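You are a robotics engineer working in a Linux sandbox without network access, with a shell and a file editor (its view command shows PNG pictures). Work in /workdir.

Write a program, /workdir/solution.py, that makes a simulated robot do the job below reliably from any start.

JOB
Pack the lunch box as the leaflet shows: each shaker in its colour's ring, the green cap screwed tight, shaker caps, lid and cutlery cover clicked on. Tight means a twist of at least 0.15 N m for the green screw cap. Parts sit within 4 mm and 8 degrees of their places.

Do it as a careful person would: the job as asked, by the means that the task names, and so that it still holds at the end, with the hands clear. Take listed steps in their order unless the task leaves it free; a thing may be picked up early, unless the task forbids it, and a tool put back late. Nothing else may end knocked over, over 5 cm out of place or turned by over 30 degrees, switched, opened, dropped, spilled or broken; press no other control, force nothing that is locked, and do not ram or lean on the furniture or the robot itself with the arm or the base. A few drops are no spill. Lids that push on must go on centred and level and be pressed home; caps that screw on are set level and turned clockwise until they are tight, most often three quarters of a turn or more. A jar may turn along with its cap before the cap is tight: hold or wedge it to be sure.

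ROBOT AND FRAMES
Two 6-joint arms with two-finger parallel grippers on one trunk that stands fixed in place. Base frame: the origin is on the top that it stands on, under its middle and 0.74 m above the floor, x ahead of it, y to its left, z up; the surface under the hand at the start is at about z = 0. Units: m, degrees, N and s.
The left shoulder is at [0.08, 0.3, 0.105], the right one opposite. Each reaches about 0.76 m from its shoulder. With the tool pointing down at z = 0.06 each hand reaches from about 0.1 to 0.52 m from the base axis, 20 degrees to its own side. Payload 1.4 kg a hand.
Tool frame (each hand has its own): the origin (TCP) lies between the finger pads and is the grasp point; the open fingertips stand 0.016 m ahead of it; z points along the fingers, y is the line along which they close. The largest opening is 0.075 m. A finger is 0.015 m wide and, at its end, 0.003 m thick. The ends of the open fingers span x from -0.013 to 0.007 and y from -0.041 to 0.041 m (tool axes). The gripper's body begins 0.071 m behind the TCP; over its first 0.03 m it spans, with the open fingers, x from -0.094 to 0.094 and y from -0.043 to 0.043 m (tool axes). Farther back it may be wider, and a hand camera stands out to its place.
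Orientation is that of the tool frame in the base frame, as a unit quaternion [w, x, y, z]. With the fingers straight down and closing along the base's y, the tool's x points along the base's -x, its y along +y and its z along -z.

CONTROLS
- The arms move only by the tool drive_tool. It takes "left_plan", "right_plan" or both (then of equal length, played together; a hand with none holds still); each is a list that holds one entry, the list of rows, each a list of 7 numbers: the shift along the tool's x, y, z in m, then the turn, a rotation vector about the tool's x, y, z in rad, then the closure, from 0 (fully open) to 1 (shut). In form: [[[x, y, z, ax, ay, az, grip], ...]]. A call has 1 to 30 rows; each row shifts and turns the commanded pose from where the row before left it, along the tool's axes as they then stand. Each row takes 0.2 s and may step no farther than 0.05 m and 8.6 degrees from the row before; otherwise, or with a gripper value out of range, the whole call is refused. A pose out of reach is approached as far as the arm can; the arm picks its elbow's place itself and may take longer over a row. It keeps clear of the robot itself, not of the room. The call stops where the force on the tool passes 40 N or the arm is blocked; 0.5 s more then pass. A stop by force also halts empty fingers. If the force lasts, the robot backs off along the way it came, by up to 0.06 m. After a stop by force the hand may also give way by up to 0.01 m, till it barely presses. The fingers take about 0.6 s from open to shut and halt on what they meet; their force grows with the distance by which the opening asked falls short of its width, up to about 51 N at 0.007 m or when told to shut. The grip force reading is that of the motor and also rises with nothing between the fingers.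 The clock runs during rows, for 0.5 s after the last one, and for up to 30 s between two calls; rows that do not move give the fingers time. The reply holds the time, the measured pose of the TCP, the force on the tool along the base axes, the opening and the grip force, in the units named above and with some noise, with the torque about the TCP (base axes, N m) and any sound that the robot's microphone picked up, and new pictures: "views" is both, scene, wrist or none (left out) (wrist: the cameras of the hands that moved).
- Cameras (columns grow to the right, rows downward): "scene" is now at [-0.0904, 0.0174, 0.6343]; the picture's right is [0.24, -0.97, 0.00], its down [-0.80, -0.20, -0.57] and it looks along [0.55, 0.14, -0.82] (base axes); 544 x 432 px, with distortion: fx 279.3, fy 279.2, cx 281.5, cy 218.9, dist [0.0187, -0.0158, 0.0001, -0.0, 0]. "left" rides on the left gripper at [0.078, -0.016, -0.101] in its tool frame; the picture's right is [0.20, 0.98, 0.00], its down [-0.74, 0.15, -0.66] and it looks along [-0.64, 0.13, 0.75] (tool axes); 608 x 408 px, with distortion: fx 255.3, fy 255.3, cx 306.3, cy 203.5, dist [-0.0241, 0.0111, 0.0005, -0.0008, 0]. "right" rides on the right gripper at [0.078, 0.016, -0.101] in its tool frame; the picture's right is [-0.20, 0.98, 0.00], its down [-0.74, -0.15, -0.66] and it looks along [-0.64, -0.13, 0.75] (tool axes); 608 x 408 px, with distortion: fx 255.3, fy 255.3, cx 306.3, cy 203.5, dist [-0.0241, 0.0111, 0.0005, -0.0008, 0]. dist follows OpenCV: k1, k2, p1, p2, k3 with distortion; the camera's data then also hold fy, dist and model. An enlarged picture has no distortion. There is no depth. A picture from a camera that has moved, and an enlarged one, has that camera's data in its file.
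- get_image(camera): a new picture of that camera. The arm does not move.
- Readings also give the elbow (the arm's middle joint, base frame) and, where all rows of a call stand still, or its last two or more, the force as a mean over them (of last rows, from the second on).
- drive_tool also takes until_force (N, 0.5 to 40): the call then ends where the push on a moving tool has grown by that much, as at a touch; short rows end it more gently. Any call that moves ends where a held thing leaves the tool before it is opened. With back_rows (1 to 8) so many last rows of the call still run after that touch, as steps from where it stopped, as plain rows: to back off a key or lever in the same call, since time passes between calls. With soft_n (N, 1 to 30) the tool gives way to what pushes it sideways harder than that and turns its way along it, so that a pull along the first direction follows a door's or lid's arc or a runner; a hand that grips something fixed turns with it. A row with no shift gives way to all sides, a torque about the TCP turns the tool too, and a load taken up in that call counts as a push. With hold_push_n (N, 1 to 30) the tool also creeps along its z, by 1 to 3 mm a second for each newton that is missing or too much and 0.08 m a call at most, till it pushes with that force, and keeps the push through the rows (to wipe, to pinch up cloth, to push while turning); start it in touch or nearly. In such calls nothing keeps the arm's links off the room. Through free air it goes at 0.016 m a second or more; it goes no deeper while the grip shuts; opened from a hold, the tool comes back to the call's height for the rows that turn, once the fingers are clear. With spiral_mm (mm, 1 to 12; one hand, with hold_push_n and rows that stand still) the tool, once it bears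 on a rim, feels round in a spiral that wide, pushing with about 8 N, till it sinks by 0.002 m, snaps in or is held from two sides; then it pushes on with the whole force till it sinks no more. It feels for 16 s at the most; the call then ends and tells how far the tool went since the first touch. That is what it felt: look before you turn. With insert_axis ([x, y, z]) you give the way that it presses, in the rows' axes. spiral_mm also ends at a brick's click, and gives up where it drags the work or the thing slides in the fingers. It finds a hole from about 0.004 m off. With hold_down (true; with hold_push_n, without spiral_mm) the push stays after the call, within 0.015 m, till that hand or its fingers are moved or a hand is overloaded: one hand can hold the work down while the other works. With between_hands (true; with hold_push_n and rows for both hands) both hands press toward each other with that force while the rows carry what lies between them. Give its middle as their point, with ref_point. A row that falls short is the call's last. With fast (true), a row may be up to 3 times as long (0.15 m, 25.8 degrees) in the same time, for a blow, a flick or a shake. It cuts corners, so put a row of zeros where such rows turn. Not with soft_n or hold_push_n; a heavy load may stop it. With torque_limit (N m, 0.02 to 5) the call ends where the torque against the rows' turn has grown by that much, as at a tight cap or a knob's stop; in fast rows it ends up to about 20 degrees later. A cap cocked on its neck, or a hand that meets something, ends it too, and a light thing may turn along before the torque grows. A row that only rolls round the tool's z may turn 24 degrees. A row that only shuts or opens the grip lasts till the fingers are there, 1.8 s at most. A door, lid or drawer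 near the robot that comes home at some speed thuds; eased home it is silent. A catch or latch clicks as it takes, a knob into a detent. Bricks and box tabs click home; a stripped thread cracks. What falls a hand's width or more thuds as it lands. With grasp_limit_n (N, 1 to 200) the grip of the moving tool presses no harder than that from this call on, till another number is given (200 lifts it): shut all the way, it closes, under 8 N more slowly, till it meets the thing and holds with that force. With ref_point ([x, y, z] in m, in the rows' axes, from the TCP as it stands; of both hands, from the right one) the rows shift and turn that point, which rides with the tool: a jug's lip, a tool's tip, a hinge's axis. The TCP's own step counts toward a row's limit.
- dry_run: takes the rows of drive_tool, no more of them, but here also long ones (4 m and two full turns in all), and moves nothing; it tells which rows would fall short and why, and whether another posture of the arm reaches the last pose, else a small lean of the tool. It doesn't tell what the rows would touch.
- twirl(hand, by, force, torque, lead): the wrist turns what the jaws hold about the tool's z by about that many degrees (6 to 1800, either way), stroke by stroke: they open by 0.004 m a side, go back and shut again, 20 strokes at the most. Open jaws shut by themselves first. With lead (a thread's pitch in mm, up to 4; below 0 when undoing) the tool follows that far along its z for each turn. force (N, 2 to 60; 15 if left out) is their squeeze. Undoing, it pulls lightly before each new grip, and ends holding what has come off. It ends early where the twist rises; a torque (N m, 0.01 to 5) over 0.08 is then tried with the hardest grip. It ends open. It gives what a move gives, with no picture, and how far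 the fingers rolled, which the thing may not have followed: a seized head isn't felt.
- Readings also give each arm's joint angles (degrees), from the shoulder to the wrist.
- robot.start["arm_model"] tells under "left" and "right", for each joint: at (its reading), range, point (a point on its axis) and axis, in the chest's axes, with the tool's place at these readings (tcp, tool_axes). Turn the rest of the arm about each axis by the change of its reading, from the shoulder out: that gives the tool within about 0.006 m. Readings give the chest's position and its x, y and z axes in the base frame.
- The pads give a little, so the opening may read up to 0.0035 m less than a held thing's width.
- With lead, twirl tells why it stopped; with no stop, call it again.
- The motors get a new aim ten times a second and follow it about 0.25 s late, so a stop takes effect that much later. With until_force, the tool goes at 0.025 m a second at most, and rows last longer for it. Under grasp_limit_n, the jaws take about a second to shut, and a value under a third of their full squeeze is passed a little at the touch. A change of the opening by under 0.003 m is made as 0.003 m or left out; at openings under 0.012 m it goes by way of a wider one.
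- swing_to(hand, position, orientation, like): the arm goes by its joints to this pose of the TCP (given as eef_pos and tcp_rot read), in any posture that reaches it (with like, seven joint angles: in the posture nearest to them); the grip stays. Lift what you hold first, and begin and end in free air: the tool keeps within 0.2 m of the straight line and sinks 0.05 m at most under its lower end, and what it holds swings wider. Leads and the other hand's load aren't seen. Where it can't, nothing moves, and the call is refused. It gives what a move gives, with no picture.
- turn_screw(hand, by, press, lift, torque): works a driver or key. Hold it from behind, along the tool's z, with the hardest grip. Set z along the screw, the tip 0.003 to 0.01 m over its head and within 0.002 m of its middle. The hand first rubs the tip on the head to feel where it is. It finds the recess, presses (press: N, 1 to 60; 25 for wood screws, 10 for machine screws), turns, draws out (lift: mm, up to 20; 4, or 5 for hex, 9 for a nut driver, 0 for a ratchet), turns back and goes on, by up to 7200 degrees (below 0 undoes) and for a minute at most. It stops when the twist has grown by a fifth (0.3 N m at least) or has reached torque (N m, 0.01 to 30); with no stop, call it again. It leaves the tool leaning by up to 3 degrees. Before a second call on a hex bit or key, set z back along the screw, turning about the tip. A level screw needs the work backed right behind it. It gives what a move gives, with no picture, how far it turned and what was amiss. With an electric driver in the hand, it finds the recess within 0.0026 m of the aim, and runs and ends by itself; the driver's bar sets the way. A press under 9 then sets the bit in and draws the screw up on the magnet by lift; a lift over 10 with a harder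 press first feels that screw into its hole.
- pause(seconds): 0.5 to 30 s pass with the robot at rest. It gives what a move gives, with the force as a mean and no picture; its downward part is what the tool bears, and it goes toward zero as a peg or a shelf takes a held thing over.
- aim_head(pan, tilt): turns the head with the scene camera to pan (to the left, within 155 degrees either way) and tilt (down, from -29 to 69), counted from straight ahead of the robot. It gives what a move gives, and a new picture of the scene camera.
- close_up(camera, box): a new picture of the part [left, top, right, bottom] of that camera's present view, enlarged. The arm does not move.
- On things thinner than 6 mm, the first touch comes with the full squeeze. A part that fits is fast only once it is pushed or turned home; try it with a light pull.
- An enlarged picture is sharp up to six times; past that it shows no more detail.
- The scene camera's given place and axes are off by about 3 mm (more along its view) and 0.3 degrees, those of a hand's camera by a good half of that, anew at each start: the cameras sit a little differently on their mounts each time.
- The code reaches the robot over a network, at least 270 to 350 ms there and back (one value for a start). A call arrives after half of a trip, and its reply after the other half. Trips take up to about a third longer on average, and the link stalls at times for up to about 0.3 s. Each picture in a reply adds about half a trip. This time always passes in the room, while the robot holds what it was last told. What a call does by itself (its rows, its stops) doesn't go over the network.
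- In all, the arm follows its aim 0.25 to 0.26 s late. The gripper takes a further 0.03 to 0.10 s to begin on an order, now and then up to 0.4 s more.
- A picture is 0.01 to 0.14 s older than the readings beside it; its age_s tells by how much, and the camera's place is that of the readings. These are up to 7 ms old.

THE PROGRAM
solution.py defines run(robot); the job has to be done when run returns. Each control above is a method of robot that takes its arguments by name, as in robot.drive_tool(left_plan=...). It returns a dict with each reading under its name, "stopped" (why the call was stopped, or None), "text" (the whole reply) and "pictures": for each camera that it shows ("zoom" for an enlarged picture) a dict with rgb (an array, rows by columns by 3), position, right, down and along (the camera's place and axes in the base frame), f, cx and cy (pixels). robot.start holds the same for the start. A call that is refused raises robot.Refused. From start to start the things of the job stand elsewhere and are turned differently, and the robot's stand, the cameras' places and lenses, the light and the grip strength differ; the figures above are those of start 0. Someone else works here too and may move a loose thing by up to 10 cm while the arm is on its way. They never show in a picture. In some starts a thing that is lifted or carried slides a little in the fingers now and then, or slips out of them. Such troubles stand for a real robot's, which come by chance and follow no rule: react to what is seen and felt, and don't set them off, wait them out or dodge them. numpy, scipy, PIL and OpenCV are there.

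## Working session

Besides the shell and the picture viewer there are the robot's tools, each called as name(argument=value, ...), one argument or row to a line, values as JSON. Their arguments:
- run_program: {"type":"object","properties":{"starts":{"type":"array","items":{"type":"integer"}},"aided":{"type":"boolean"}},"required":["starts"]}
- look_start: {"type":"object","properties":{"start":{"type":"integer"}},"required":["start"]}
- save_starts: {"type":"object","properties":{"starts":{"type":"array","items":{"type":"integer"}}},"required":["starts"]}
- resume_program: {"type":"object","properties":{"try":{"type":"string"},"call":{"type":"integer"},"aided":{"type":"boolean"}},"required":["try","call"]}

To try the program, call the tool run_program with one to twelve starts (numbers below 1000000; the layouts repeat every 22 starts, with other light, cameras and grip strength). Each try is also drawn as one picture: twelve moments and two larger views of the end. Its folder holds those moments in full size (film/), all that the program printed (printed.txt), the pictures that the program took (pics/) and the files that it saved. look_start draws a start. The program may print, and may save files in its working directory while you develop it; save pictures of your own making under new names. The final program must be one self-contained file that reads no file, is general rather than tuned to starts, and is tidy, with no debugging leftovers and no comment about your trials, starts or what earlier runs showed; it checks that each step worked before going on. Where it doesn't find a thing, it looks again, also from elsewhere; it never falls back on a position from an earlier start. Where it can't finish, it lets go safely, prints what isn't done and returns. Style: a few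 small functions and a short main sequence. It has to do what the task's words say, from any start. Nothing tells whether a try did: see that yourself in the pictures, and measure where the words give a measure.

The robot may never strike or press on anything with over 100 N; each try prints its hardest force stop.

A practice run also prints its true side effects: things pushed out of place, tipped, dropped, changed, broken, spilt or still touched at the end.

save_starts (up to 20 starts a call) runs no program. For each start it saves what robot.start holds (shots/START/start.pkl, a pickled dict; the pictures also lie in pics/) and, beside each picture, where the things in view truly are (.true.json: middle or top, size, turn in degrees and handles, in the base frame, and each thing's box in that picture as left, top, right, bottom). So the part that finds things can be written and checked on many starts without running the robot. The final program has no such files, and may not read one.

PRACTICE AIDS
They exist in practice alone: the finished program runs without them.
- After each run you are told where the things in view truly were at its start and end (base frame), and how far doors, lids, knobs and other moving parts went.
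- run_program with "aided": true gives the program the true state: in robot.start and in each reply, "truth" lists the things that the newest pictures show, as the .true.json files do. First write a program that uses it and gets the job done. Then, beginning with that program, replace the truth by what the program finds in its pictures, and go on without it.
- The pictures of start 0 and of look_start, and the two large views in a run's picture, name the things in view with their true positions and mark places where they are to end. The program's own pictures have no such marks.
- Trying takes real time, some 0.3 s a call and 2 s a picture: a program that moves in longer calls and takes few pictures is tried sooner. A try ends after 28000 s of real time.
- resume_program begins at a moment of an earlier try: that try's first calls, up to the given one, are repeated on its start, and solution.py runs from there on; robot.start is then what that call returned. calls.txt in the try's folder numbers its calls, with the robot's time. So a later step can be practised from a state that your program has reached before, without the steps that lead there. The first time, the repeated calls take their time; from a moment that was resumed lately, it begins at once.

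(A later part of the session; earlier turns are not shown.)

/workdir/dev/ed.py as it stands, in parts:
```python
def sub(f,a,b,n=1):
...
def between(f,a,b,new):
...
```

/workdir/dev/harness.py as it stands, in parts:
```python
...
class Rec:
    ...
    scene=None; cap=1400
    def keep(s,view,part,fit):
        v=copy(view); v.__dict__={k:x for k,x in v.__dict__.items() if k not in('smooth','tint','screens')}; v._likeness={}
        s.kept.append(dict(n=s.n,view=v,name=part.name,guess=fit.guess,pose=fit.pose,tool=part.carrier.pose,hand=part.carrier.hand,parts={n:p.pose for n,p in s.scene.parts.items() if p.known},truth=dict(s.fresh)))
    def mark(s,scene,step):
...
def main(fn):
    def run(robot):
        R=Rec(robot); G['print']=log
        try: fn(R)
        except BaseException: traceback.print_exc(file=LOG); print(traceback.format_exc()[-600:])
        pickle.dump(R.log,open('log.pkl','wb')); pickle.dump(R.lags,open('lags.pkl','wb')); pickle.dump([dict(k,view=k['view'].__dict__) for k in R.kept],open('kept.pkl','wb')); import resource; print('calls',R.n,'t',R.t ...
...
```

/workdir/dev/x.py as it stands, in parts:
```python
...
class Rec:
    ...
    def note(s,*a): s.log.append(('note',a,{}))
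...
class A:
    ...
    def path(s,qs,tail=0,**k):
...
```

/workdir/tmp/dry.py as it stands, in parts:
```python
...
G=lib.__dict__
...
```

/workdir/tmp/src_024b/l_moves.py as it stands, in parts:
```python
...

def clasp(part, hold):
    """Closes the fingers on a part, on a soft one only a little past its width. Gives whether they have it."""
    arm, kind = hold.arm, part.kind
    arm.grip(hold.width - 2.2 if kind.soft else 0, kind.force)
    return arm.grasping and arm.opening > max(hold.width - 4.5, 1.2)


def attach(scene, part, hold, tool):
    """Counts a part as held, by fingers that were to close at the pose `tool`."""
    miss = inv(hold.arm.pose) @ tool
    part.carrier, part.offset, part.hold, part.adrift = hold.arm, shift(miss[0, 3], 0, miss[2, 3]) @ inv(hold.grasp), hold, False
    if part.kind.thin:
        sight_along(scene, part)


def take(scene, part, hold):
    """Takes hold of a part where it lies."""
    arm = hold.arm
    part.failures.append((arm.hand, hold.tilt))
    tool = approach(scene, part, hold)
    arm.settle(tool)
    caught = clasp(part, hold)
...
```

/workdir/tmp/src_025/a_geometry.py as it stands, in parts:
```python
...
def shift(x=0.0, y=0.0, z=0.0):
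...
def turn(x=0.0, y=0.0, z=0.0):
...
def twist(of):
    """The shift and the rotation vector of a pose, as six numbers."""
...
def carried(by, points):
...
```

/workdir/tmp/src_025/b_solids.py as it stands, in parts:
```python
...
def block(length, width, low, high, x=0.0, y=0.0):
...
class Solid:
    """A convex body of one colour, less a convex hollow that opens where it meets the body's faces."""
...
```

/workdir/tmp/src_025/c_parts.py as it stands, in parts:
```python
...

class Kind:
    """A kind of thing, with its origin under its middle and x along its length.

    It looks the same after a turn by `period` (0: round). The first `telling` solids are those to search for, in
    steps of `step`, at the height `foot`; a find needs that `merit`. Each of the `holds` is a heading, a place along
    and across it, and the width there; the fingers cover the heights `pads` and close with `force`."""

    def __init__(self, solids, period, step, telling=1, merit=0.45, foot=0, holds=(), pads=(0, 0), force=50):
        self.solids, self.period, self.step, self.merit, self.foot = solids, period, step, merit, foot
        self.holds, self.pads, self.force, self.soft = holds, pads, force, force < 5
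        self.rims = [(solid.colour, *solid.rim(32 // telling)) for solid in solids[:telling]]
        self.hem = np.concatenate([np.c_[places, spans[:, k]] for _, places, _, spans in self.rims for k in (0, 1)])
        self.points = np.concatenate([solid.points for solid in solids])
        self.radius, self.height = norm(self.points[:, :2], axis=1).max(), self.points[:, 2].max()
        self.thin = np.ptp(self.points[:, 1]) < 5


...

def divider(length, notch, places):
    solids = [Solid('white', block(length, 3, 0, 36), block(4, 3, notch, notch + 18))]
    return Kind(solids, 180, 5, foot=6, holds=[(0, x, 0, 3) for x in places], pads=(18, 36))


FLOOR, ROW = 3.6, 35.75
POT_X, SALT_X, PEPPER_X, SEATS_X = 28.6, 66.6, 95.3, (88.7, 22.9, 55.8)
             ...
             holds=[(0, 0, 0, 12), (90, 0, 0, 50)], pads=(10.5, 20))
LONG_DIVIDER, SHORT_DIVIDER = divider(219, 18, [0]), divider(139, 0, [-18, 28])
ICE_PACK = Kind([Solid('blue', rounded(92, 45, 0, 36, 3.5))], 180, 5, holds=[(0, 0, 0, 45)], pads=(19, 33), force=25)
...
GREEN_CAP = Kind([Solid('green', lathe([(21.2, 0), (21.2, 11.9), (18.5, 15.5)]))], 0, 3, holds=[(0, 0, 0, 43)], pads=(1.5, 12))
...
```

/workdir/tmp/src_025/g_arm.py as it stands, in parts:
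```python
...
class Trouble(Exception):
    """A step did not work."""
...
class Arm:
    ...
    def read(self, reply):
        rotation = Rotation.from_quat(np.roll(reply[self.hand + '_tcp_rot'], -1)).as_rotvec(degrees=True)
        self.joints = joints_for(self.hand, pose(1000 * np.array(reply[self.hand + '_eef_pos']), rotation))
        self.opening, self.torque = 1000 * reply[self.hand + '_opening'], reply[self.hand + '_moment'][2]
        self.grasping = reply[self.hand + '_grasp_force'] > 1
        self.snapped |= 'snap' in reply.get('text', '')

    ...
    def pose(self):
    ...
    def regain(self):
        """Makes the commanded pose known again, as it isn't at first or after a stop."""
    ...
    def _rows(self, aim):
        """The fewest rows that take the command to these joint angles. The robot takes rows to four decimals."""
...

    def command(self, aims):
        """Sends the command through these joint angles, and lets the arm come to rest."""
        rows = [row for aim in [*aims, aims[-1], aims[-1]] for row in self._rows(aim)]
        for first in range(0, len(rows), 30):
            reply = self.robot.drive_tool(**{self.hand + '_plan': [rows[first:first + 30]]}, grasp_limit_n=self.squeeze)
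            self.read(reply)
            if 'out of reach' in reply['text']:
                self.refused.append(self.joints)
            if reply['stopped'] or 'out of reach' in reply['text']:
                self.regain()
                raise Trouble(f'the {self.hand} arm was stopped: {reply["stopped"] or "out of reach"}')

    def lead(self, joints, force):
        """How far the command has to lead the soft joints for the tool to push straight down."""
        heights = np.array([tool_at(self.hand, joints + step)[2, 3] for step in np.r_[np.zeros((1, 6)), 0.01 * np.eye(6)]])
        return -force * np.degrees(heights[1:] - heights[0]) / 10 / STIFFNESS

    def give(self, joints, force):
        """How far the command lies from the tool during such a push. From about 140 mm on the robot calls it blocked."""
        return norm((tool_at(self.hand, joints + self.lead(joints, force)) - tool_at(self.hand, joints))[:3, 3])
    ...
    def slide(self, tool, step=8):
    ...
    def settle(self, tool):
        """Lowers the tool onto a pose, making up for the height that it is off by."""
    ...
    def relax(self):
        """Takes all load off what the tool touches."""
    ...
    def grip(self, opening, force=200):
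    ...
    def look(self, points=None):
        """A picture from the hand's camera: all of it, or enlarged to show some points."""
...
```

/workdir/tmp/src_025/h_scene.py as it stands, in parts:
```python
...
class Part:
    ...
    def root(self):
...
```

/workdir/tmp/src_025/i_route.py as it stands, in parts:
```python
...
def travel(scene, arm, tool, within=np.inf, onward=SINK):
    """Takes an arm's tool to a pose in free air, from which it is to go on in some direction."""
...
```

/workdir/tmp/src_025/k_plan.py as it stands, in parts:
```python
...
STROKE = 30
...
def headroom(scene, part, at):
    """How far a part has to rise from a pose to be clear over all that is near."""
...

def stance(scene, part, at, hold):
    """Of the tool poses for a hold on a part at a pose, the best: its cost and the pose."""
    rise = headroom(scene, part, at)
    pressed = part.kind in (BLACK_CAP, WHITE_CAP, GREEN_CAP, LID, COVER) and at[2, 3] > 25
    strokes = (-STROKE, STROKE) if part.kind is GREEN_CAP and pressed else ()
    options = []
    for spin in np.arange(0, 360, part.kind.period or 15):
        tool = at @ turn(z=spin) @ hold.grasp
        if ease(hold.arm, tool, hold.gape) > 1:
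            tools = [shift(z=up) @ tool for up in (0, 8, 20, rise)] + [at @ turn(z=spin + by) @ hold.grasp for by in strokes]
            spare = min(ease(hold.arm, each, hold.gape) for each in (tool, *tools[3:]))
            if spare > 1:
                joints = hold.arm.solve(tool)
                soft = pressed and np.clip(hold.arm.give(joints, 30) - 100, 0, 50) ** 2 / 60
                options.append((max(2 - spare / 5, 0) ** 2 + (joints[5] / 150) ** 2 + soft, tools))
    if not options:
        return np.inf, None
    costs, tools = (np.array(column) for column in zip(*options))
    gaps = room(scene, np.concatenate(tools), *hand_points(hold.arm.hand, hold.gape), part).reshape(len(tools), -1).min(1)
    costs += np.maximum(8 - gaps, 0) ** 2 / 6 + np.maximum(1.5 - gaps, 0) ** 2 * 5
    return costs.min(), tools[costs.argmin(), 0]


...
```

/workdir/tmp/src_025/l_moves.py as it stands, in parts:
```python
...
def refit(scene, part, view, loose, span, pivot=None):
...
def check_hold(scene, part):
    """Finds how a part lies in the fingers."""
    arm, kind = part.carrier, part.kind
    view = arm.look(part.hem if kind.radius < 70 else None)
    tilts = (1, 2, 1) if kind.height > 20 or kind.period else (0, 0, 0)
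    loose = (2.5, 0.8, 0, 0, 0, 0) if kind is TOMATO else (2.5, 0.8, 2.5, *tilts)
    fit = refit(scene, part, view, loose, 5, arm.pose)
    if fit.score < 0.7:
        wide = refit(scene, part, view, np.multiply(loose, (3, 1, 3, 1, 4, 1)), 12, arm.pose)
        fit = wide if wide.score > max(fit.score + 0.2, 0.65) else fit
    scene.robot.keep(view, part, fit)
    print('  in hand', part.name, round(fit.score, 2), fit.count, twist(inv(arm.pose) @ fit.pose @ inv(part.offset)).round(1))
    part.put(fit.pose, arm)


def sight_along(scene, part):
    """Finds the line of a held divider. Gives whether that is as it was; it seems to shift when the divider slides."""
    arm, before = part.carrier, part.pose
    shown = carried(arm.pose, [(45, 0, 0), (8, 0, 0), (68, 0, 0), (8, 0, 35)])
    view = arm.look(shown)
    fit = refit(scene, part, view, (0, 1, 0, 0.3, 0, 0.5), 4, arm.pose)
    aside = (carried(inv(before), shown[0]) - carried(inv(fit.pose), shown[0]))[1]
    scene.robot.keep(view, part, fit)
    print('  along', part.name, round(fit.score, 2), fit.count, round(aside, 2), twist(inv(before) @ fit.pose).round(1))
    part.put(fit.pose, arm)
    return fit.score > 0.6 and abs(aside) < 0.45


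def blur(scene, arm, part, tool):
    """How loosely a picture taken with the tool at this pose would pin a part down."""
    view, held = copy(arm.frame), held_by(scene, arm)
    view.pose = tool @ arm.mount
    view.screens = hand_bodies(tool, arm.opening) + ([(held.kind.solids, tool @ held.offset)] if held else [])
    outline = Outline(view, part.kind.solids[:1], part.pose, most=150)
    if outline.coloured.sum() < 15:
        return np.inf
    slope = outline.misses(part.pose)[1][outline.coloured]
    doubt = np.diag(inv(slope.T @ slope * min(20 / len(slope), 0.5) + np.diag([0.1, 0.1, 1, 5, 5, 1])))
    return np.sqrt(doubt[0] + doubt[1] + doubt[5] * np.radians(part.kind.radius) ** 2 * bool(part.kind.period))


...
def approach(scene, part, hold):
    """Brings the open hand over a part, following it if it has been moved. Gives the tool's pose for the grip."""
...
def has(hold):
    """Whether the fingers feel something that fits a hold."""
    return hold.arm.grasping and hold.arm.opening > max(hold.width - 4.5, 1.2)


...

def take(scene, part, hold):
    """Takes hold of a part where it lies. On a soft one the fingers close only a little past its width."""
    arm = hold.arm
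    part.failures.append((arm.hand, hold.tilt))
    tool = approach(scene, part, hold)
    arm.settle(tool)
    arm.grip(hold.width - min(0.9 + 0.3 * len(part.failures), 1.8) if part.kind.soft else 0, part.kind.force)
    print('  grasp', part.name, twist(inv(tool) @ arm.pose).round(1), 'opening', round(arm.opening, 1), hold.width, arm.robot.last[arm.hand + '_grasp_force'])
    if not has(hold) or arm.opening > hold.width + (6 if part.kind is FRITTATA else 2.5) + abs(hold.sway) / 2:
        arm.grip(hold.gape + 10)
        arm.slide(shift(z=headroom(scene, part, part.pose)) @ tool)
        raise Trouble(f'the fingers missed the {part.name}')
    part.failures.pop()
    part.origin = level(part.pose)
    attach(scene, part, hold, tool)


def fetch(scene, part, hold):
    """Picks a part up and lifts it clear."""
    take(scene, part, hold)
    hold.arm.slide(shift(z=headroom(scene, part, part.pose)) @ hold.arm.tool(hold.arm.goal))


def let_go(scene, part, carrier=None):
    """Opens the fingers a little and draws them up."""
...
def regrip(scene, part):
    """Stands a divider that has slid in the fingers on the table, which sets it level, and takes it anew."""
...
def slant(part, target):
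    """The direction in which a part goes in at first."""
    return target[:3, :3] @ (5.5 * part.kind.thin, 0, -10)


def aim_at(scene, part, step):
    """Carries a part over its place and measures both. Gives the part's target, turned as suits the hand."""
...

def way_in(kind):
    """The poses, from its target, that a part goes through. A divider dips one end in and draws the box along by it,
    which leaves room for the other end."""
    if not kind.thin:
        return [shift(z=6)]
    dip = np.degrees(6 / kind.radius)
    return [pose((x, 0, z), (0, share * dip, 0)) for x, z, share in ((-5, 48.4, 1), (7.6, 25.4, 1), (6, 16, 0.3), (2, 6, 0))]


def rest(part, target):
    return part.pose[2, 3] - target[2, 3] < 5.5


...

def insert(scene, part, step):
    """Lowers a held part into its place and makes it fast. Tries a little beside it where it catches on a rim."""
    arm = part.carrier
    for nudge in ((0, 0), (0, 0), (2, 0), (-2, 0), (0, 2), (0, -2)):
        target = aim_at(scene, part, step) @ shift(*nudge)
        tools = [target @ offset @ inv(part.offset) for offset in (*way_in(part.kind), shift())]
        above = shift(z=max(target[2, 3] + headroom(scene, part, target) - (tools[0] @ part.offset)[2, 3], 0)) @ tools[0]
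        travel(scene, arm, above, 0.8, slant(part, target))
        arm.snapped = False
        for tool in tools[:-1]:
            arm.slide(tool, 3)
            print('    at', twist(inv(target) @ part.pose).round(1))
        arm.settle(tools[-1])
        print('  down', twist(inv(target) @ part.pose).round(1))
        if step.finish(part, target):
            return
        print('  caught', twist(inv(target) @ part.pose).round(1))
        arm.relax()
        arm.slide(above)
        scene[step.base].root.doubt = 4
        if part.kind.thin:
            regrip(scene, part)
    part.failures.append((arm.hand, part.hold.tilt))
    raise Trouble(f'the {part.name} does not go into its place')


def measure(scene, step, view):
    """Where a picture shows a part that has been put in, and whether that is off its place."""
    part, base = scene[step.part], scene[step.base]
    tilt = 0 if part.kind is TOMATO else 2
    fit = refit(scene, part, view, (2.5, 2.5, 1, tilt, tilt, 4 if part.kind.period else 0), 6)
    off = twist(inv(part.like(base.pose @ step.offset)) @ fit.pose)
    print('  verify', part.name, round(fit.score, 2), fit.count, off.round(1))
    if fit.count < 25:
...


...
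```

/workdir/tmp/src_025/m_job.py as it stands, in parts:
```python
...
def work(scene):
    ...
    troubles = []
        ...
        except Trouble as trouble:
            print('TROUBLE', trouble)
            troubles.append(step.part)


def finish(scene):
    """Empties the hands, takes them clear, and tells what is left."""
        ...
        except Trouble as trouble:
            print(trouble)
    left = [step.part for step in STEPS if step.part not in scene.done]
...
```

```bash
cd /workdir; cat tmp/soft.py; for r in 025_start79 025_start51 025_start52 025_start15; do echo $r; python3 tmp/soft.py $r; done 2>&1 | cut -c1-200 | head -70; grep -h STOP runs/025_*/log.txt | cut -d' ' -f3- | cut -c1-100 | sed 's/[0-9.]\+/N/g' | sort | uniq -c
```

```text
import sys; sys.path.insert(0,'/workdir/dev')
from lib import *
for d in sorted(glob.glob('runs/%s*'%sys.argv[1])):
    try: log=pickle.load(open(d+'/log.pkl','rb'))
    except Exception: continue
    print(d); op={}
    for i,(n,name,k,r) in enumerate(log):
        for h in ('left','right'):
            if name=='drive_tool' and h+'_plan' in k and k.get('grasp_limit_n',200)<7:
                want=75*(1-k[h+'_plan'][0][-1][6])
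                if want<op[h]-3 and abs(want-op.get('w'+h,99))>0.1 and r[h+'_grasp_force']>0.5 or r['stopped']:
                    nxt=[(round(1000*q[h+'_opening'],1),q[h+'_grasp_force']) for _,nm,kk,q in log[i:i+6] if h+'_opening' in q]
                    print('  ',n,h,'from %.1f to %.1f lim %s'%(op[h],want,k['grasp_limit_n']),nxt,(r['stopped'] or '')[:60],[l for l in r['text'].split('\n') if 'heard' in l])
            if name=='drive_tool' and h+'_plan' in k: op['w'+h]=75*(1-k[h+'_plan'][0][-1][6])
            if h+'_opening' in r: op[h]=1000*r[h+'_opening']
025_start79
runs/025_start79
   355 left from 59.7 to 41.8 lim 3 [(41.8, 5.7), (41.8, 5.4), (72.9, 0.1), (59.7, 0.1)] stopped in row 3 (left hand): the held thing left the tool;  []
   364 left from 59.7 to 41.5 lim 3 [(42.4, 2.2), (42.4, 2.4), (42.4, 2.7), (42.4, 2.6)]  []
   389 left from 60.2 to 41.8 lim 3 [(42.1, 4.0), (42.1, 4.3), (42.1, 3.5), (42.1, 4.1)]  []
   478 left from 40.8 to 22.8 lim 3 [(23.2, 1.9), (23.2, 2.2), (23.2, 2.5), (23.2, 2.5)]  []
   500 left from 41.3 to 22.8 lim 3 [(23.0, 3.2), (23.0, 3.0), (54.0, 0.1), (41.8, 0.2)] stopped in row 3 (left hand): the held thing left the tool;  []
   508 left from 41.8 to 22.5 lim 3 [(22.4, 6.0), (22.4, 5.8), (54.3, 0.0), (41.3, 0.1)] stopped in row 2 (left hand): the held thing left the tool;  []
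   516 left from 41.3 to 22.2 lim 3 [(22.4, 0.1), (22.4, 0.1), (54.5, 0.0), (54.5, 0.1), (54.5, 0.1)] stopped in row 3 (left hand): the held thing left the tool;  []
025_start51
runs/025_start51
   145 left from 60.5 to 41.8 lim 3 [(42.2, 5.0), (42.2, 4.7), (42.2, 4.2), (42.2, 5.0)]  []
   171 left from 60.1 to 41.8 lim 3 [(45.0, 4.6), (45.0, 3.9), (45.0, 3.3), (45.0, 4.0)]  []
   179 left from 45.0 to 41.8 lim 3 [(41.8, 8.7), (41.8, 9.2), (41.8, 9.3), (41.8, 8.9), (41.8, 8.7)] stopped in row 5 (left hand): the held thing left the tool;  []
   197 left from 59.8 to 41.8 lim 3 [(44.6, 4.2), (41.5, 9.0), (41.5, 8.5), (41.5, 8.8), (41.5, 8.1)]  []
   198 left from 44.6 to 41.8 lim 3 [(41.5, 9.0), (41.5, 8.5), (41.5, 8.8), (41.5, 8.1), (41.5, 8.4)] stopped in row 4 (left hand): the held thing left the tool;  []
   218 left from 60.5 to 41.8 lim 3 [(44.6, 1.8), (41.8, 8.3), (41.8, 8.5), (41.8, 8.7), (41.8, 9.0)]  []
   219 left from 44.6 to 41.8 lim 3 [(41.8, 8.3), (41.8, 8.5), (41.8, 8.7), (41.8, 9.0), (41.8, 8.2)] stopped in row 4 (left hand): the held thing left the tool;  []
   236 left from 59.8 to 41.8 lim 3 [(41.8, 7.5), (41.8, 7.2), (41.8, 7.4), (41.8, 7.3)]  []
   286 right from 40.9 to 22.8 lim 3 [(22.9, 4.5), (22.9, 4.4), (22.9, 4.2), (22.9, 4.8)]  []
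   317 right from 38.7 to 22.8 lim 3 [(23.2, 2.5), (23.2, 2.1), (23.2, 2.7), (23.2, 2.1)]  []
   344 right from 41.2 to 22.8 lim 3 [(22.9, 3.4), (22.9, 3.8), (22.9, 3.7), (22.9, 3.9)]  []
025_start52
runs/025_start52
   758 right from 60.1 to 41.8 lim 3 [(41.8, 5.5), (41.8, 4.9), (73.1, 0.0), (59.8, 0.0)] stopped in row 3 (right hand): the held thing left the tool; []
   766 right from 59.8 to 41.5 lim 3 [(42.5, 2.6), (42.5, 2.4), (42.5, 3.2), (42.5, 1.7), (42.5, 1.9)]  []
   791 left from 60.1 to 41.5 lim 3 [(42.1, 5.0), (42.1, 4.7), (42.1, 5.1), (42.1, 4.6)]  []
   822 left from 51.1 to 41.5 lim 3 [(41.8, 4.2), (41.8, 4.8), (41.8, 4.8), (41.8, 4.3)]  []
   853 left from 50.8 to 41.5 lim 3 [(42.5, 2.6), (42.5, 2.7), (42.5, 2.0), (42.5, 2.6)]  []
   860 left from 42.5 to 41.5 lim 3 [(41.8, 0.1), (41.8, 0.1), (41.8, 0.0), (74.9, 0.1), (74.9, 0.0), (74.9, 0.0)] stopped in row 5 (left hand): the held thing left the tool;  []
   895 left from 47.9 to 41.5 lim 3 [(42.5, 2.8), (42.5, 2.6), (42.5, 2.1), (42.5, 2.9)]  []
   918 right from 60.5 to 41.8 lim 3 [(42.1, 4.2), (42.1, 3.5), (42.1, 4.0), (42.1, 4.1)]  []
   991 right from 42.8 to 22.8 lim 3 [(22.3, 6.8), (22.3, 7.5), (22.3, 6.6), (22.3, 7.2)]  []
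   1015 right from 41.4 to 22.8 lim 3 [(23.0, 2.9), (23.0, 3.6), (54.0, 0.1), (34.9, 0.1), (34.9, 0.2)] stopped in row 3 (right hand): the held thing left the tool; []
   1026 right from 34.9 to 22.5 lim 3 [(22.7, 4.4), (22.7, 4.1), (22.7, 4.5), (22.7, 4.7)]  []
   1048 right from 40.7 to 22.8 lim 3 [(22.7, 5.1), (22.7, 4.9), (22.7, 4.7), (22.7, 4.9)]  []
025_start15
runs/025_start15
   149 right from 60.0 to 41.8 lim 3 [(41.8, 5.9), (41.8, 5.6), (41.8, 4.7), (41.8, 6.2), (41.8, 5.8)]  []
   168 left from 60.2 to 41.8 lim 3 [(42.2, 5.0), (42.2, 5.3), (42.2, 4.6), (42.2, 4.8)]  []
   191 right from 59.8 to 41.8 lim 3 [(41.8, 5.6), (41.8, 5.3), (72.9, 0.1), (59.8, 0.1)] stopped in row 3 (right hand): the held thing left the tool; []
   200 right from 59.8 to 41.5 lim 3 [(41.8, 5.4), (41.8, 5.5), (41.8, 5.1), (41.8, 5.1), (41.8, 5.3)]  []
   223 left from 60.2 to 41.5 lim 3 [(42.7, 2.9), (42.7, 2.2), (42.7, 3.2), (42.7, 2.6)]  []
   273 left from 40.8 to 22.8 lim 3 [(22.4, 4.2), (22.4, 4.5), (22.4, 4.1), (22.4, 3.6)]  []
   301 left from 40.5 to 22.8 lim 3 [(22.4, 4.7), (22.4, 4.8), (22.4, 4.6), (22.4, 5.2)]  []
   328 left from 41.5 to 22.8 lim 3 [(23.0, 2.7), (23.0, 3.5), (53.9, 0.1), (41.0, 0.1), (41.0, 0.1)] stopped in row 3 (left hand): the held thing left the tool;  []
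   339 left from 41.0 to 22.5 lim 3 [(22.6, 3.6), (22.6, 3.8), (53.6, 0.1), (40.6, 0.1)] stopped in row 3 (left hand): the held thing left the tool;  []
   349 left from 40.6 to 22.2 lim 3 [(22.4, 4.8), (22.4, 4.3), (22.4, 4.8), (22.4, 4.5)]  []
      3 stopped in row N (left hand): the force on the tool passed its limit at N N (the readings are from 
     12 stopped in row N (left hand): the held thing left the tool; the commanded pose is now the measured o
      4 stopped in row N (right hand): the held thing left the tool; the commanded pose is now the measured 
```

```bash
cd /workdir; cat dev/lib.py | head -60; cat dev/brief.py; cat dev/calls.py
```

```text
import glob,os
os.environ.setdefault('OMP_NUM_THREADS','1'); os.environ.setdefault('OPENBLAS_NUM_THREADS','1')
for _f in sorted(glob.glob('/workdir/src/*.py')): exec(compile(open(_f).read(),_f,'exec'))
import pickle,time,json
from mont import mont,plot
np.set_printoptions(precision=2,suppress=True,linewidth=170)
def draw(view,items,s=2,crop=None):
    im=cv2.resize(view.rgb,None,fx=s,fy=s,interpolation=cv2.INTER_CUBIC); allp=[]
    for k,(solids,at) in enumerate(items):
        o=Outline(view,solids,at,[it for j,it in enumerate(items) if j!=k],most=900)
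        for p,c in zip(view.pixels(carried(at,o.points)),o.coloured):
            cv2.circle(im,(int((p[0]*s+(s-1)/2)*16),int((p[1]*s+(s-1)/2)*16)),14,(255,0,255) if c else (255,255,0),-1,cv2.LINE_AA,4); allp.append(p*s)
    if crop and allp:
        lo=np.maximum(np.min(allp,0)-crop,0).astype(int); hi=(np.max(allp,0)+crop).astype(int); im=im[lo[1]:hi[1],lo[0]:hi[0]]
    return im
def truth_pose(t): return pose(np.r_[1000*np.array(t['centre'][:2]),1000*t['foot_top_z'][0]],(0,0,t['yaw']))
def reading(r,h):
    q=r[h+'_tcp_rot']; return pose(1000*np.array(r[h+'_eef_pos']),Rotation.from_quat([q[1],q[2],q[3],q[0]]).as_rotvec(degrees=True))
def load_pic(f):
    p=json.load(open(f[:-4]+'.json')); p['rgb']=cv2.imread(f)[:,:,::-1].copy(); return p
def ortho(views,z=10,x=(-150,750),y=(-650,1000),s=2):
    X,Y=np.meshgrid(np.arange(x[1],x[0],-s),np.arange(y[1],y[0],-s),indexing='ij'); P=np.stack([X,Y,np.full(X.shape,z)],-1)
    out=np.zeros(X.shape+(3,),np.uint8); best=np.zeros(X.shape)
    for v in views:
        uv=v.pixels(P); w=np.minimum(uv,v.size-uv).min(-1); im=cv2.remap(v.rgb,*np.float32(uv).transpose(2,0,1),cv2.INTER_LINEAR)
        m=w>best; out[m]=im[m]; best[m]=w[m]
    return out
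"""brief.py RUN [pattern]: one compact line a start; steps with nothing matching are shown by name only."""
import sys,re,glob
pat=sys.argv[2] if len(sys.argv)>2 else r'TROUBLE|search|^#(?!\d+ heard: snap)|caught|Error|moved|room|draw|Not done|packed'
for d in sorted(glob.glob('/workdir/runs/%s*'%sys.argv[1])):
    print('=====',d.split('/')[-1],end=' '); head=''; name=''
    for l in open(d+'/log.txt'):
        l=re.sub(r'\s+',' ',l.strip()).replace('[ ','[').replace(' ]',']').replace('. ',' ').replace('.]',']').replace("'",'').replace('array','')
        if l.startswith('---'): name=l[4:l.index('#')].strip(); head='\n '+l[4:]+':'
        elif l.startswith('survey'): print(l[:400],end='')
        elif re.search(pat,l): print(head,(l.replace(' '+name,'') if name else l)[:150],end=';'); head=''
    print()
import sys; sys.path.insert(0,'/workdir/dev')
from lib import *
d,h,a,b=sys.argv[1],sys.argv[2],int(sys.argv[3]),int(sys.argv[4]); names=sys.argv[5:]
for n,name,k,r in pickle.load(open('runs/%s/log.pkl'%d,'rb')):
    if a<=n<=b and h+'_eef_pos' in r:
        T=[' '.join('%d'%round(1000*v) for v in t['centre'])+' y%d t%d'%(t['yaw'],t['tilt']) for t in r.get('truth') or [] if t['name'] in names]
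        print(n,name[:5],len(k.get(h+'_plan',[[]])[0]),(1000*np.array(r[h+'_eef_pos'])).round(1),np.delete(r[h+'_joint angles'],2),r[h+'_contact_force'],r[h+'_moment'][2],round(1000*r[h+'_opening'],1),'|'.join(T))
```

```bash
cd /workdir; grep -h "along\|regrip\|caught" runs/025_start{15,17,19,49,51,50}/log.txt | sed 's/  */ /g' | cut -c1-110 | head -60; cat tmp/dv.py
```

```text
 along long divider 1.0 213 0.71 [-0.5 0.6 -0.1 -0.4 -0. 0.1]
 along long divider 1.0 289 -0.19 [-0. -0.2 -0.1 0. 0. 0. ]
 along short divider 0.96 190 0.31 [ 0.2 0.3 -0.7 -0. 0.2 0.1]
 along short divider 0.96 284 -0.0 [-0. 0.1 -0. 0.1 0. 0.1]
 caught [-2. -2.7 1.6 -0.6 1.2 29.8]
 along long divider 0.99 216 0.26 [ 0.7 0.1 0.1 -0.1 0. -0.1]
 along long divider 0.99 290 -0.21 [-0. -0.2 -0.1 0.1 0. -0.1]
 along short divider 0.92 162 0.69 [ 0.7 0.7 -0.1 0.1 0. -0.1]
 along short divider 0.97 286 -0.12 [-0. -0.2 -0.1 -0.1 0. -0. ]
 caught [ 4.2 -5.6 -20.1 -1.7 -0.2 -0.7]
 caught [ 7.5 3. 3.1 0.8 -2. -0.2]
 caught [ 3.1 1.6 3.8 0.5 -1.5 0.3]
 caught [ 9.5 13.3 8.4 3.6 -2.7 -0.4]
 caught [ 8.9 10.2 9.2 2.9 -2.5 -0.3]
 caught [-1.1 -2.8 -9.2 -0.5 0.6 -0.3]
 along long divider 0.91 225 -0.17 [ 0.4 -0.2 0. -0.3 0.1 0.2]
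 along long divider 0.98 287 -0.12 [-0. -0.3 -0. -0.1 0. -0.1]
 along short divider 0.94 159 0.11 [ 0.4 0.2 -0.1 0.1 0.2 0. ]
 along short divider 0.94 284 -0.05 [-0. -0.1 -0.1 -0.1 0. 0.1]
 caught [ 2.3 0.7 5.2 1. -0.6 0.2]
 along long divider 1.0 203 -0.97 [ 1. -0.7 -0.3 0.1 0. 0.2]
 along long divider 1.0 285 0.08 [-0. 0.1 -0.1 -0.2 0. 0.1]
 along short divider 0.99 159 -0.81 [ 0.7 -0.7 -0.3 -0. 0.1 0.3]
 along short divider 0.96 283 0.05 [-0. 0.1 -0.1 -0. 0. 0.1]
 along long divider 0.98 216 0.12 [ 0.3 0.4 -0.1 0.1 0.2 0.2]
 along long divider 0.98 299 -0.17 [-0. -0.1 -0.1 0. 0. 0.1]
 along short divider 0.97 166 -0.1 [0.5 0. 0.3 0.2 0.1 0.1]
 along short divider 0.93 295 0.18 [-0. 0.1 -0.1 -0.2 0. 0.1]
 caught [-2.6 -1.5 1.4 -0.4 0.9 29.7]
 along long divider 0.95 211 0.09 [-0.4 0.1 0.2 0.2 0. -0. ]
 along long divider 1.0 286 -0.16 [ 0.1 -0.2 -0.1 -0. 0. 0. ]
 along short divider 0.79 286 0.3 [ 0.6 0.7 -0.1 0.6 -0.1 0.2]
 along short divider 0.95 281 0.19 [ 0. 0. -0.1 -0.3 0. -0.1]
 caught [ 3.3 -0.7 8.1 -0.2 -1. -0.1]
 regrip [260. 540. 0. 0. 0. 30.]
 along short divider 0.94 291 0.55 [-0. 0.5 0. -0. 0. -0.1]
 along short divider 0.94 285 0.78 [-0.2 1. -0.5 0.2 -0. 0.1]
 regrip [260. 540. 0. 0. 0. 30.]
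 along short divider 0.93 291 0.07 [ 0.1 0. 0.2 -0.1 0. -0. ]
 along short divider 0.95 285 0.02 [-0. -0. -0.1 -0.1 0. 0. ]
 caught [ 4.7 -0.5 6.2 0. -1. -0.1]
 regrip [260. 540. 0. 0. 0. 30.]
 along short divider 0.92 291 0.08 [-0.1 -0. 0.1 -0.2 0. 0.1]
 along short divider 0.94 286 0.06 [-0. 0.1 -0. -0. 0. -0. ]
 caught [ 3.8 -0.5 5.7 0.1 -1.1 -0. ]
 regrip [260. 540. 0. 0. 0. 30.]
 along short divider 0.93 292 -0.07 [-0.1 -0.2 0.2 -0.1 0.1 -0.1]
 along short divider 0.94 286 0.05 [-0.1 0.1 -0. -0. 0. 0.1]
 caught [ 6.1 -0.7 6. -0.1 -1.5 0.1]
 regrip [260. 540. 0. 0. 0. 30.]
 along short divider 0.94 290 0.38 [ 0.2 0.4 0.1 -0.1 0. 0. ]
 along short divider 0.95 283 0.02 [-0. 0. -0. -0. 0. 0.]
 caught [ 4.5 -0.9 6.5 0.1 -1.2 -0. ]
 regrip [260. 540. 0. 0. 0. 30.]
 along short divider 0.95 290 0.34 [ 0.1 0.4 0. 0. -0. 0. ]
 along short divider 0.97 284 0.01 [-0.1 0. -0.1 -0.1 0. 0.1]
 caught [ 4.1 0.7 6.3 0.3 -1. -0.2]
 regrip [260. 540. 0. 0. 0. 30.]
 along short divider 0.92 290 -0.16 [ 0. -0. -0.1 0.2 -0. 0.1]
 along short divider 0.92 284 0.05 [-0. -0. -0. -0.1 0. -0. ]
import sys; sys.path.insert(0,'/workdir/dev')
from sv import *
def V(k):
    v=View.__new__(View); v.__dict__=dict(k['view']); v.smooth=cv2.GaussianBlur(np.float32(v.rgb),(0,0),.7); v.screens=hand_bodies(k['tool'],v.opening); return v
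def truth(k):
    t=k['truth'][k['name']][0]; b=truth_pose(k['truth']['lunch box'][0]); L=t['size'][0]*1000
    c=carried(k['parts']['box']@inv(b),1000*np.array(t['centre'])); return c,np.degrees(np.arcsin((1000*np.diff(t['foot_top_z'])[0]-36)/L))
for d,name,ref in [('023_start57','long divider',238),('023_start48','long divider',222),('023_start60','long divider',129),('023_start25','short divider',133),('021_start24','short divider',None)]:
    K=[k for k in pickle.load(open('runs/'+d+'/kept.pkl','rb')) if k['name']==name and name in k['truth'] and 'lunch box' in k['truth']]
    r=next(k for k in K if ref in(None,k['n'])); kind=THINGS[name]; c,p=truth(r)
    oth=lambda k:[(THINGS[n].solids,at) for n,at in k['parts'].items() if n!=name]
    g=level(r['guess'],c[2]-18); f=Fit([V(r)],kind.solids,g,(0,1,0,.3,0,.5),4,oth(r),r['tool']); off=inv(r['tool'])@f.pose
    print(d,'ref',r['n'],round(f.score,2),twist(inv(g)@f.pose).round(2),'true pitch %.1f'%p)
    for k in K:
        v=V(k); out=''
        for lo,span in(((.5,.05,5,.05,5,.03),5),((1,.05,8,.05,12,.03),14)):
            f=Fit([v],kind.solids,k['tool']@off,lo,span,oth(k),k['tool']); c,p=truth(k)
            out+=' | sc %.2f dz %.1f pitch %.1f dbt %s'%(f.score,carried(f.pose,[0,0,18])[2]-c[2],twist(inv(level(f.pose))@f.pose)[4],f.doubt[[2,4]].round(1))
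        print('  ',k['n'],'true pitch %.1f z %.0f'%(p,c[2]),out)
```

```bash
cd /workdir; cat > tmp/e1.py <<'EOF'
import sys,re,glob; sys.path.insert(0,'/workdir/dev')
from ed import *
# debug prints become note(...)
for f in glob.glob('/workdir/src/*.py'):
    s=open(f).read()
    s=re.sub(r"^(\s*)print\((?!'Not done|trouble\)|'TROUBLE)",r"\1note(",s,flags=re.M)
    open(f,'w').write(s)
sub('m_job.py',"print('TROUBLE', trouble)","print('Trouble:', trouble)")
sub('m_job.py',"print(trouble)","print('Trouble:', trouble)")
# arm: light grips
sub('g_arm.py',"self.grasping = reply[self.hand + '_grasp_force'] > 1\n","self.clench = reply[self.hand + '_grasp_force']\n")
between('g_arm.py',"    def command(self, aims):","    def lead(",'''    def command(self, aims):
        """Sends the command through these joint angles, and lets the arm come to rest.

        When a light grip settles, the robot takes that for a loss and stops; then the move is taken up again."""
        rows = [row for aim in [*aims, aims[-1], aims[-1]] for row in self._rows(aim)]
        for first in range(0, len(rows), 30):
            reply = self.robot.drive_tool(**{self.hand + '_plan': [rows[first:first + 30]]}, grasp_limit_n=self.squeeze)
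            self.read(reply)
            if 'out of reach' in reply['text']:
                self.refused.append(self.joints)
            if reply['stopped'] or 'out of reach' in reply['text']:
                meant = self.goal, self.sense, self.sag, self.push
                self.regain()
                if self.squeeze < LIGHT and self.clench > 0.7 and 'left the tool' in str(reply['stopped']):
                    self.goal, self.sense, self.sag, self.push = meant
                    return self.command(aims[norm(np.subtract(aims, self.joints), axis=1).argmin():])
                raise Trouble(f'the {self.hand} arm was stopped: {reply["stopped"] or "out of reach"}')

''')
sub('c_parts.py',"self.soft = holds, pads, force, force < 5","self.soft = holds, pads, force, force < LIGHT")
sub('c_parts.py',"\n\nclass Kind:","LIGHT = 5  # A grip under so many newtons is one for soft food.\n\n\nclass Kind:")
sub('l_moves.py',"return hold.arm.grasping and hold.arm.opening","return hold.arm.clench > 0.7 and hold.arm.opening")
between('l_moves.py',"def take(scene","    if not has(hold) or arm.opening >",'''def clasp(part, hold):
    """Shuts the fingers on a part. On a soft one they go only just past its width, and farther if they feel too little."""
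    if not part.kind.soft:
        return hold.arm.grip(0, part.kind.force)
    for depth in (0.7, 1.0, 1.3, 1.6):
        hold.arm.grip(hold.width - depth, part.kind.force)
        note('  clasp', depth, round(hold.arm.opening, 1), hold.arm.clench)
        if hold.arm.clench > 1.7:
            return
        hold.arm.grip(hold.gape, part.kind.force)


def take(scene, part, hold):
    """Takes hold of a part where it lies."""
    arm = hold.arm
    part.failures.append((arm.hand, hold.tilt))
    tool = approach(scene, part, hold)
    arm.settle(tool)
    clasp(part, hold)
    note('  grasp', part.name, twist(inv(tool) @ arm.pose).round(1), 'opening', round(arm.opening, 1), hold.width, arm.clench)
''')
sub('l_moves.py','''    arm, kind = part.carrier, part.kind
    view = arm.look(part.hem if kind.radius < 70 else None)
''','''    arm, kind = part.carrier, part.kind
    if not has(part.hold):
        raise Trouble(f'the {part.name} has slipped out')
    view = arm.look(part.hem if kind.radius < 70 else None)
''')
sub('l_moves.py','''    hold.arm.slide(shift(z=headroom(scene, part, part.pose)) @ hold.arm.tool(hold.arm.goal))
''','''    hold.arm.slide(shift(z=headroom(scene, part, part.pose)) @ hold.arm.tool(hold.arm.goal))
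    if not has(hold):
        raise Trouble(f'the {part.name} has slipped out')
''')
# dividers
between('c_parts.py',"def divider(","FLOOR, ROW",'''def divider(length, notch, place):
    """It is held toward one end, so that the hand's camera sees that end."""
    solids = [Solid('white', block(length, 3, 0, 36), block(4, 3, notch, notch + 18))]
    return Kind(solids, 180, 5, foot=6, holds=[(0, place, 0, 3)], pads=(18, 36))


''')
sub('c_parts.py',"divider(219, 18, [0]), divider(139, 0, [-18, 28])","divider(219, 18, -55), divider(139, 0, -24)")
between('l_moves.py',"def sight_along(","def blur(",'''def sight_along(scene, part):
    """Finds a held divider by its top edge and near end. Gives whether its line is as it was, as it isn't after a slide."""
    arm, before = part.carrier, part.pose
    corner = np.array([part.kind.points[:, 0].min(), 0, part.kind.height])
    view = arm.look(carried(before, corner + [(x, 0, z) for x in (-12, 45) for z in (0, -36)]))
    for loose, span in (((0, 1, 0, 0.3, 0, 0.5), 4), ((6, 0, 0, 0, 0, 0), 12), ((1, 0.5, 0, 0.3, 0, 0.5), 3)):
        fit = refit(scene, part, view, loose, span, before @ shift(*part.hold.grasp[:3, 3]))
        part.put(fit.pose, arm)
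    along, aside, _ = carried(inv(before) @ fit.pose, corner) - corner
    scene.robot.keep(view, part, fit, before)
    note('  along', part.name, round(fit.score, 2), fit.count, round(along, 2), round(aside, 2), twist(inv(before) @ fit.pose).round(1))
    return fit.score > 0.6 and abs(aside) < 0.5


''')
sub('l_moves.py',"(5.5 * part.kind.thin, 0, -10)","(-6.6 * part.kind.thin, 0, -10)")
between('l_moves.py',"def way_in(","def rest(","")
sub('k_plan.py',"def stance(",'''def way_in(kind):
    """The poses, from its target, that a part goes through. A divider dips its near end in and pushes the box along by
    it, which leaves room for the far end."""
    if not kind.thin:
        return [shift(z=6)]
    half = kind.points[:, 0].max()
    return [shift(-half - out, 0, up) @ turn(y=-np.degrees(dip / half)) @ shift(half)
            for out, up, dip in ((-6, 43.4, 12), (3.5, 29, 12), (8, 28, 1), (3, 6, 0))]


def stance(''')
sub('k_plan.py',"    strokes = (-STROKE, STROKE) if part.kind is GREEN_CAP and pressed else ()\n","    extras = [turn(z=-STROKE), turn(z=STROKE)] if part.kind is GREEN_CAP and pressed else way_in(part.kind)[:2 * part.kind.thin]\n")
sub('k_plan.py',"[at @ turn(z=spin + by) @ hold.grasp for by in strokes]","[at @ turn(z=spin) @ extra @ hold.grasp for extra in extras]")
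between('l_moves.py',"def insert(","def measure(",'''def lower(arm, tools):
    """Takes the tool through some poses and onto the last. Gives whether it got there without being held up."""
    for tool in tools[:-1]:
        arm.slide(tool, 3)
        note('    at', twist(inv(tool) @ arm.pose).round(1))
        if arm.pose[2, 3] > tool[2, 3] + 9:
            return False
    arm.settle(tools[-1])
    return True


def insert(scene, part, step):
    """Lowers a held part into its place and makes it fast. Tries a little beside it where it catches on a rim."""
    arm = part.carrier
    for nudge in ((0, 0), (0, 0), (2, 0), (-2, 0), (0, 2), (0, -2)):
        target = aim_at(scene, part, step) @ shift(*nudge)
        tools = [target @ offset @ inv(part.offset) for offset in (*way_in(part.kind), shift())]
        above = shift(z=max(target[2, 3] + headroom(scene, part, target) - (tools[0] @ part.offset)[2, 3], 0)) @ tools[0]
        travel(scene, arm, above, 0.8, slant(part, target))
        arm.snapped = False
        if lower(arm, tools) and step.finish(part, target):
            note('  down', twist(inv(target) @ part.pose).round(1))
            return
        note('  caught', twist(inv(target) @ part.pose).round(1))
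        arm.relax()
        arm.slide(above)
        scene[step.base].root.doubt = 4
        if part.kind.thin:
            regrip(scene, part)
    part.failures.append((arm.hand, part.hold.tilt))
    raise Trouble(f'the {part.name} does not go into its place')


''')
EOF
python3 tmp/e1.py; grep -n "grasping\|print(" src/*; 
python3 - <<'EOF'
s=open('/workdir/dev/harness.py').read()
s=s.replace("def keep(s,view,part,fit):","def keep(s,view,part,fit,guess=None):").replace("guess=fit.guess,","guess=fit.guess if guess is None else guess,hold=part.hold[1:],").replace("G['print']=log","G['print']=G['note']=log")
open('/workdir/dev/harness.py','w').write(s)
s=open('/workdir/dev/lib.py').read()
s=s.replace("import pickle,time,json","note=print\nimport pickle,time,json")
open('/workdir/dev/lib.py','w').write(s)
s=open('/workdir/dev/brief.py').read()
s=s.replace("TROUBLE|","TROUBLE|Trouble|")
open('/workdir/dev/brief.py','w').write(s)
EOF
cat tmp/dry.py; grep -h "checkpoint calibrated" runs/025_start{50,52,79,17}/log.txt
```

```text
src/m_job.py:101:            print('Trouble:', trouble)
src/m_job.py:114:            print('Trouble:', trouble)
src/m_job.py:116:    print('Not done: ' + ', '.join(left) if left else 'The lunch box is packed.')
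"""dry.py N...: runs the job's logic on a layout with perfect arms and sight."""
import sys; sys.path.insert(0,'/workdir/dev')
from lib import *
import lib,re
G=lib.__dict__
class Fake:
    n=0; last={'left_grasp_force':0,'right_grasp_force':0,'left_contact_force':0,'right_contact_force':0}
    def __init__(s,st): s.start=pickle.load(open('shots/%d/start.pkl'%st,'rb'))
    def mark(s,*a): pass
def layout(st):
    if os.path.exists('tmp/layout%d.pkl'%st): return pickle.load(open('tmp/layout%d.pkl'%st,'rb'))
    f=[f for f in sorted(glob.glob('runs/*_start%d/ck_calibrated.pkl'%st))][-1]
    return {n:p['offset'] for n,p in pickle.load(open(f,'rb'))['parts'].items() if p.get('found',True)}
def follow(s,path):
    s.robot.n+=1; s.aim=s.goal=s.joints=path[-1]
    if slack(np.array(path)).min()<-1.5: out.append('!range %s'%np.array(path)[slack(np.array(path)).argmin()].round())
    if min(crowding(j,s.gape) for j in path)<-8: out.append('!crowd %.0f'%min(crowding(j,s.gape) for j in path))
    s.snapped|=s.push>15; s.grasping=True; s.torque=.4
    if s.closure<1: s.opening=75*(1-s.closure)
def grip(s,opening,force=200):
    s.robot.n+=1; s.closure=1-opening/75; s.opening=opening or getattr(s,'wanted',0); s.grasping=True
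Arm.follow,Arm.grip=follow,grip
def look(s,points=None): s.robot.n+=1
Arm.look=look
_take=take
def take(scene,part,hold): hold.arm.wanted=hold.width; _take(scene,part,hold)
G.update(take=take,locate=lambda *a:0,keep_up=lambda *a:0,check_hold=lambda *a:0,sight_along=lambda *a:1,verify=lambda *a:0,inspect=lambda *a:0,seek=lambda *a:0)
def pr(*a):
    t=' '.join(map(str,a))
    if a[0]=='plan': out.append('| %s %.0f %s%s%s'%(a[1].replace(' divider','D').replace('frittata ','F').replace('tomato ','T').replace(' shaker',''),a[2],a[3] and a[3][0][0],a[3] and a[3][1],'' if a[4] is None else '*'))
    elif a[0]=='TROUBLE' or 'Not done' in t or a[0] in('room','draw'): out.append('!!'+t)
    elif 'blur' in t and V: out.append('b%s'%a[2])
    elif 'side view' in t and V: out.append('>%s'%a[1])
G['print']=pr
V='-v' in sys.argv
def make(st):
    scene=Scene(Fake(st))
    for n,o in layout(st).items():
        if o is not None: scene[n].put(o)
    for a in scene.arms: a.goal=a.joints=a.aim=TUCKED.copy()
    scene.stake_out()
    return scene
if __name__=='__main__':
  for st in [int(a) for a in sys.argv[1:] if a[0]!='-']:
    out=[]; scene=make(st); t=time.time()
    for s in STEPS:
        if not scene[s.part].known: out.append('?'+s.part); scene.done.add(s.part)
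    b=scene['box'].pose
    while True:
        work(scene); left=[s for s in STEPS if s.part not in scene.done]
        if not left: break
        s=left[0]; scene[s.part].put(scene[s.base].pose@s.offset,scene[s.base]); scene.done.add(s.part); out.append('FAILED')
    finish(scene)
    o=[x for k,x in enumerate(out) if x not in out[max(0,k-3):k] or x[0] in 'b>']
    print(st,twist(b)[[0,1,5]].round(),'%.0fs'%(time.time()-t),scene.robot.n,'calls',' '.join(o))
== checkpoint calibrated call 104 t 280.6 cpu 33
== checkpoint calibrated call 79 t 239.4 cpu 34
== checkpoint calibrated call 80 t 224.3 cpu 36
== checkpoint calibrated call 80 t 238.3 cpu 34
```

```bash
cd /workdir; sed -i "s/s.snapped|=s.push>15; s.grasping=True/s.snapped|=s.push>15; s.clench=3/; s/getattr(s,'wanted',0); s.grasping=True/getattr(s,'wanted',0); s.clench=3/; s/^G\['print'\]=pr/G['print']=G['note']=pr/; s/a\[0\]=='TROUBLE'/a[0]=='Trouble:'/" tmp/dry.py; grep -n "def way_in\|def lower\|def clasp\|LIGHT" src/*; grep "checkpoint calibrated" runs/025_start{50,52,79,17}/log.txt; (python3 tmp/dry.py 50 52 9 12 & python3 tmp/dry.py 79 17 14 18; wait) 2>&1 | cut -c1-260
```

```text
src/c_parts.py:21:LIGHT = 5  # A grip under so many newtons is one for soft food.
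src/c_parts.py:33:        self.holds, self.pads, self.force, self.soft = holds, pads, force, force < LIGHT
src/g_arm.py:110:                if self.squeeze < LIGHT and self.clench > 0.7 and 'left the tool' in str(reply['stopped']):
src/k_plan.py:28:def way_in(kind):
src/l_moves.py:183:def clasp(part, hold):
src/l_moves.py:431:def lower(arm, tools):
runs/025_start50/log.txt:== checkpoint calibrated call 104 t 280.6 cpu 33
runs/025_start52/log.txt:== checkpoint calibrated call 79 t 239.4 cpu 34
runs/025_start79/log.txt:== checkpoint calibrated call 80 t 224.3 cpu 36
runs/025_start17/log.txt:== checkpoint calibrated call 80 t 238.3 cpu 34
Traceback (most recent call last):
  File "/workdir/tmp/dry.py", line 45, in <module>
    out=[]; scene=make(st); t=time.time()
                  ~~~~^^^^
  File "/workdir/tmp/dry.py", line 37, in make
    scene=Scene(Fake(st))
                ~~~~^^^^
  File "/workdir/tmp/dry.py", line 8, in __init__
    def __init__(s,st): s.start=pickle.load(open('shots/%d/start.pkl'%st,'rb'))
                                            ~~~~^^^^^^^^^^^^^^^^^^^^^^^^^^^^^^
FileNotFoundError: [Errno 2] No such file or directory: 'shots/50/start.pkl'
Traceback (most recent call last):
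  File "/workdir/tmp/dry.py", line 45, in <module>
    out=[]; scene=make(st); t=time.time()
                  ~~~~^^^^
  File "/workdir/tmp/dry.py", line 37, in make
    scene=Scene(Fake(st))
                ~~~~^^^^
  File "/workdir/tmp/dry.py", line 8, in __init__
    def __init__(s,st): s.start=pickle.load(open('shots/%d/start.pkl'%st,'rb'))
                                            ~~~~^^^^^^^^^^^^^^^^^^^^^^^^^^^^^^
FileNotFoundError: [Errno 2] No such file or directory: 'shots/79/start.pkl'
```

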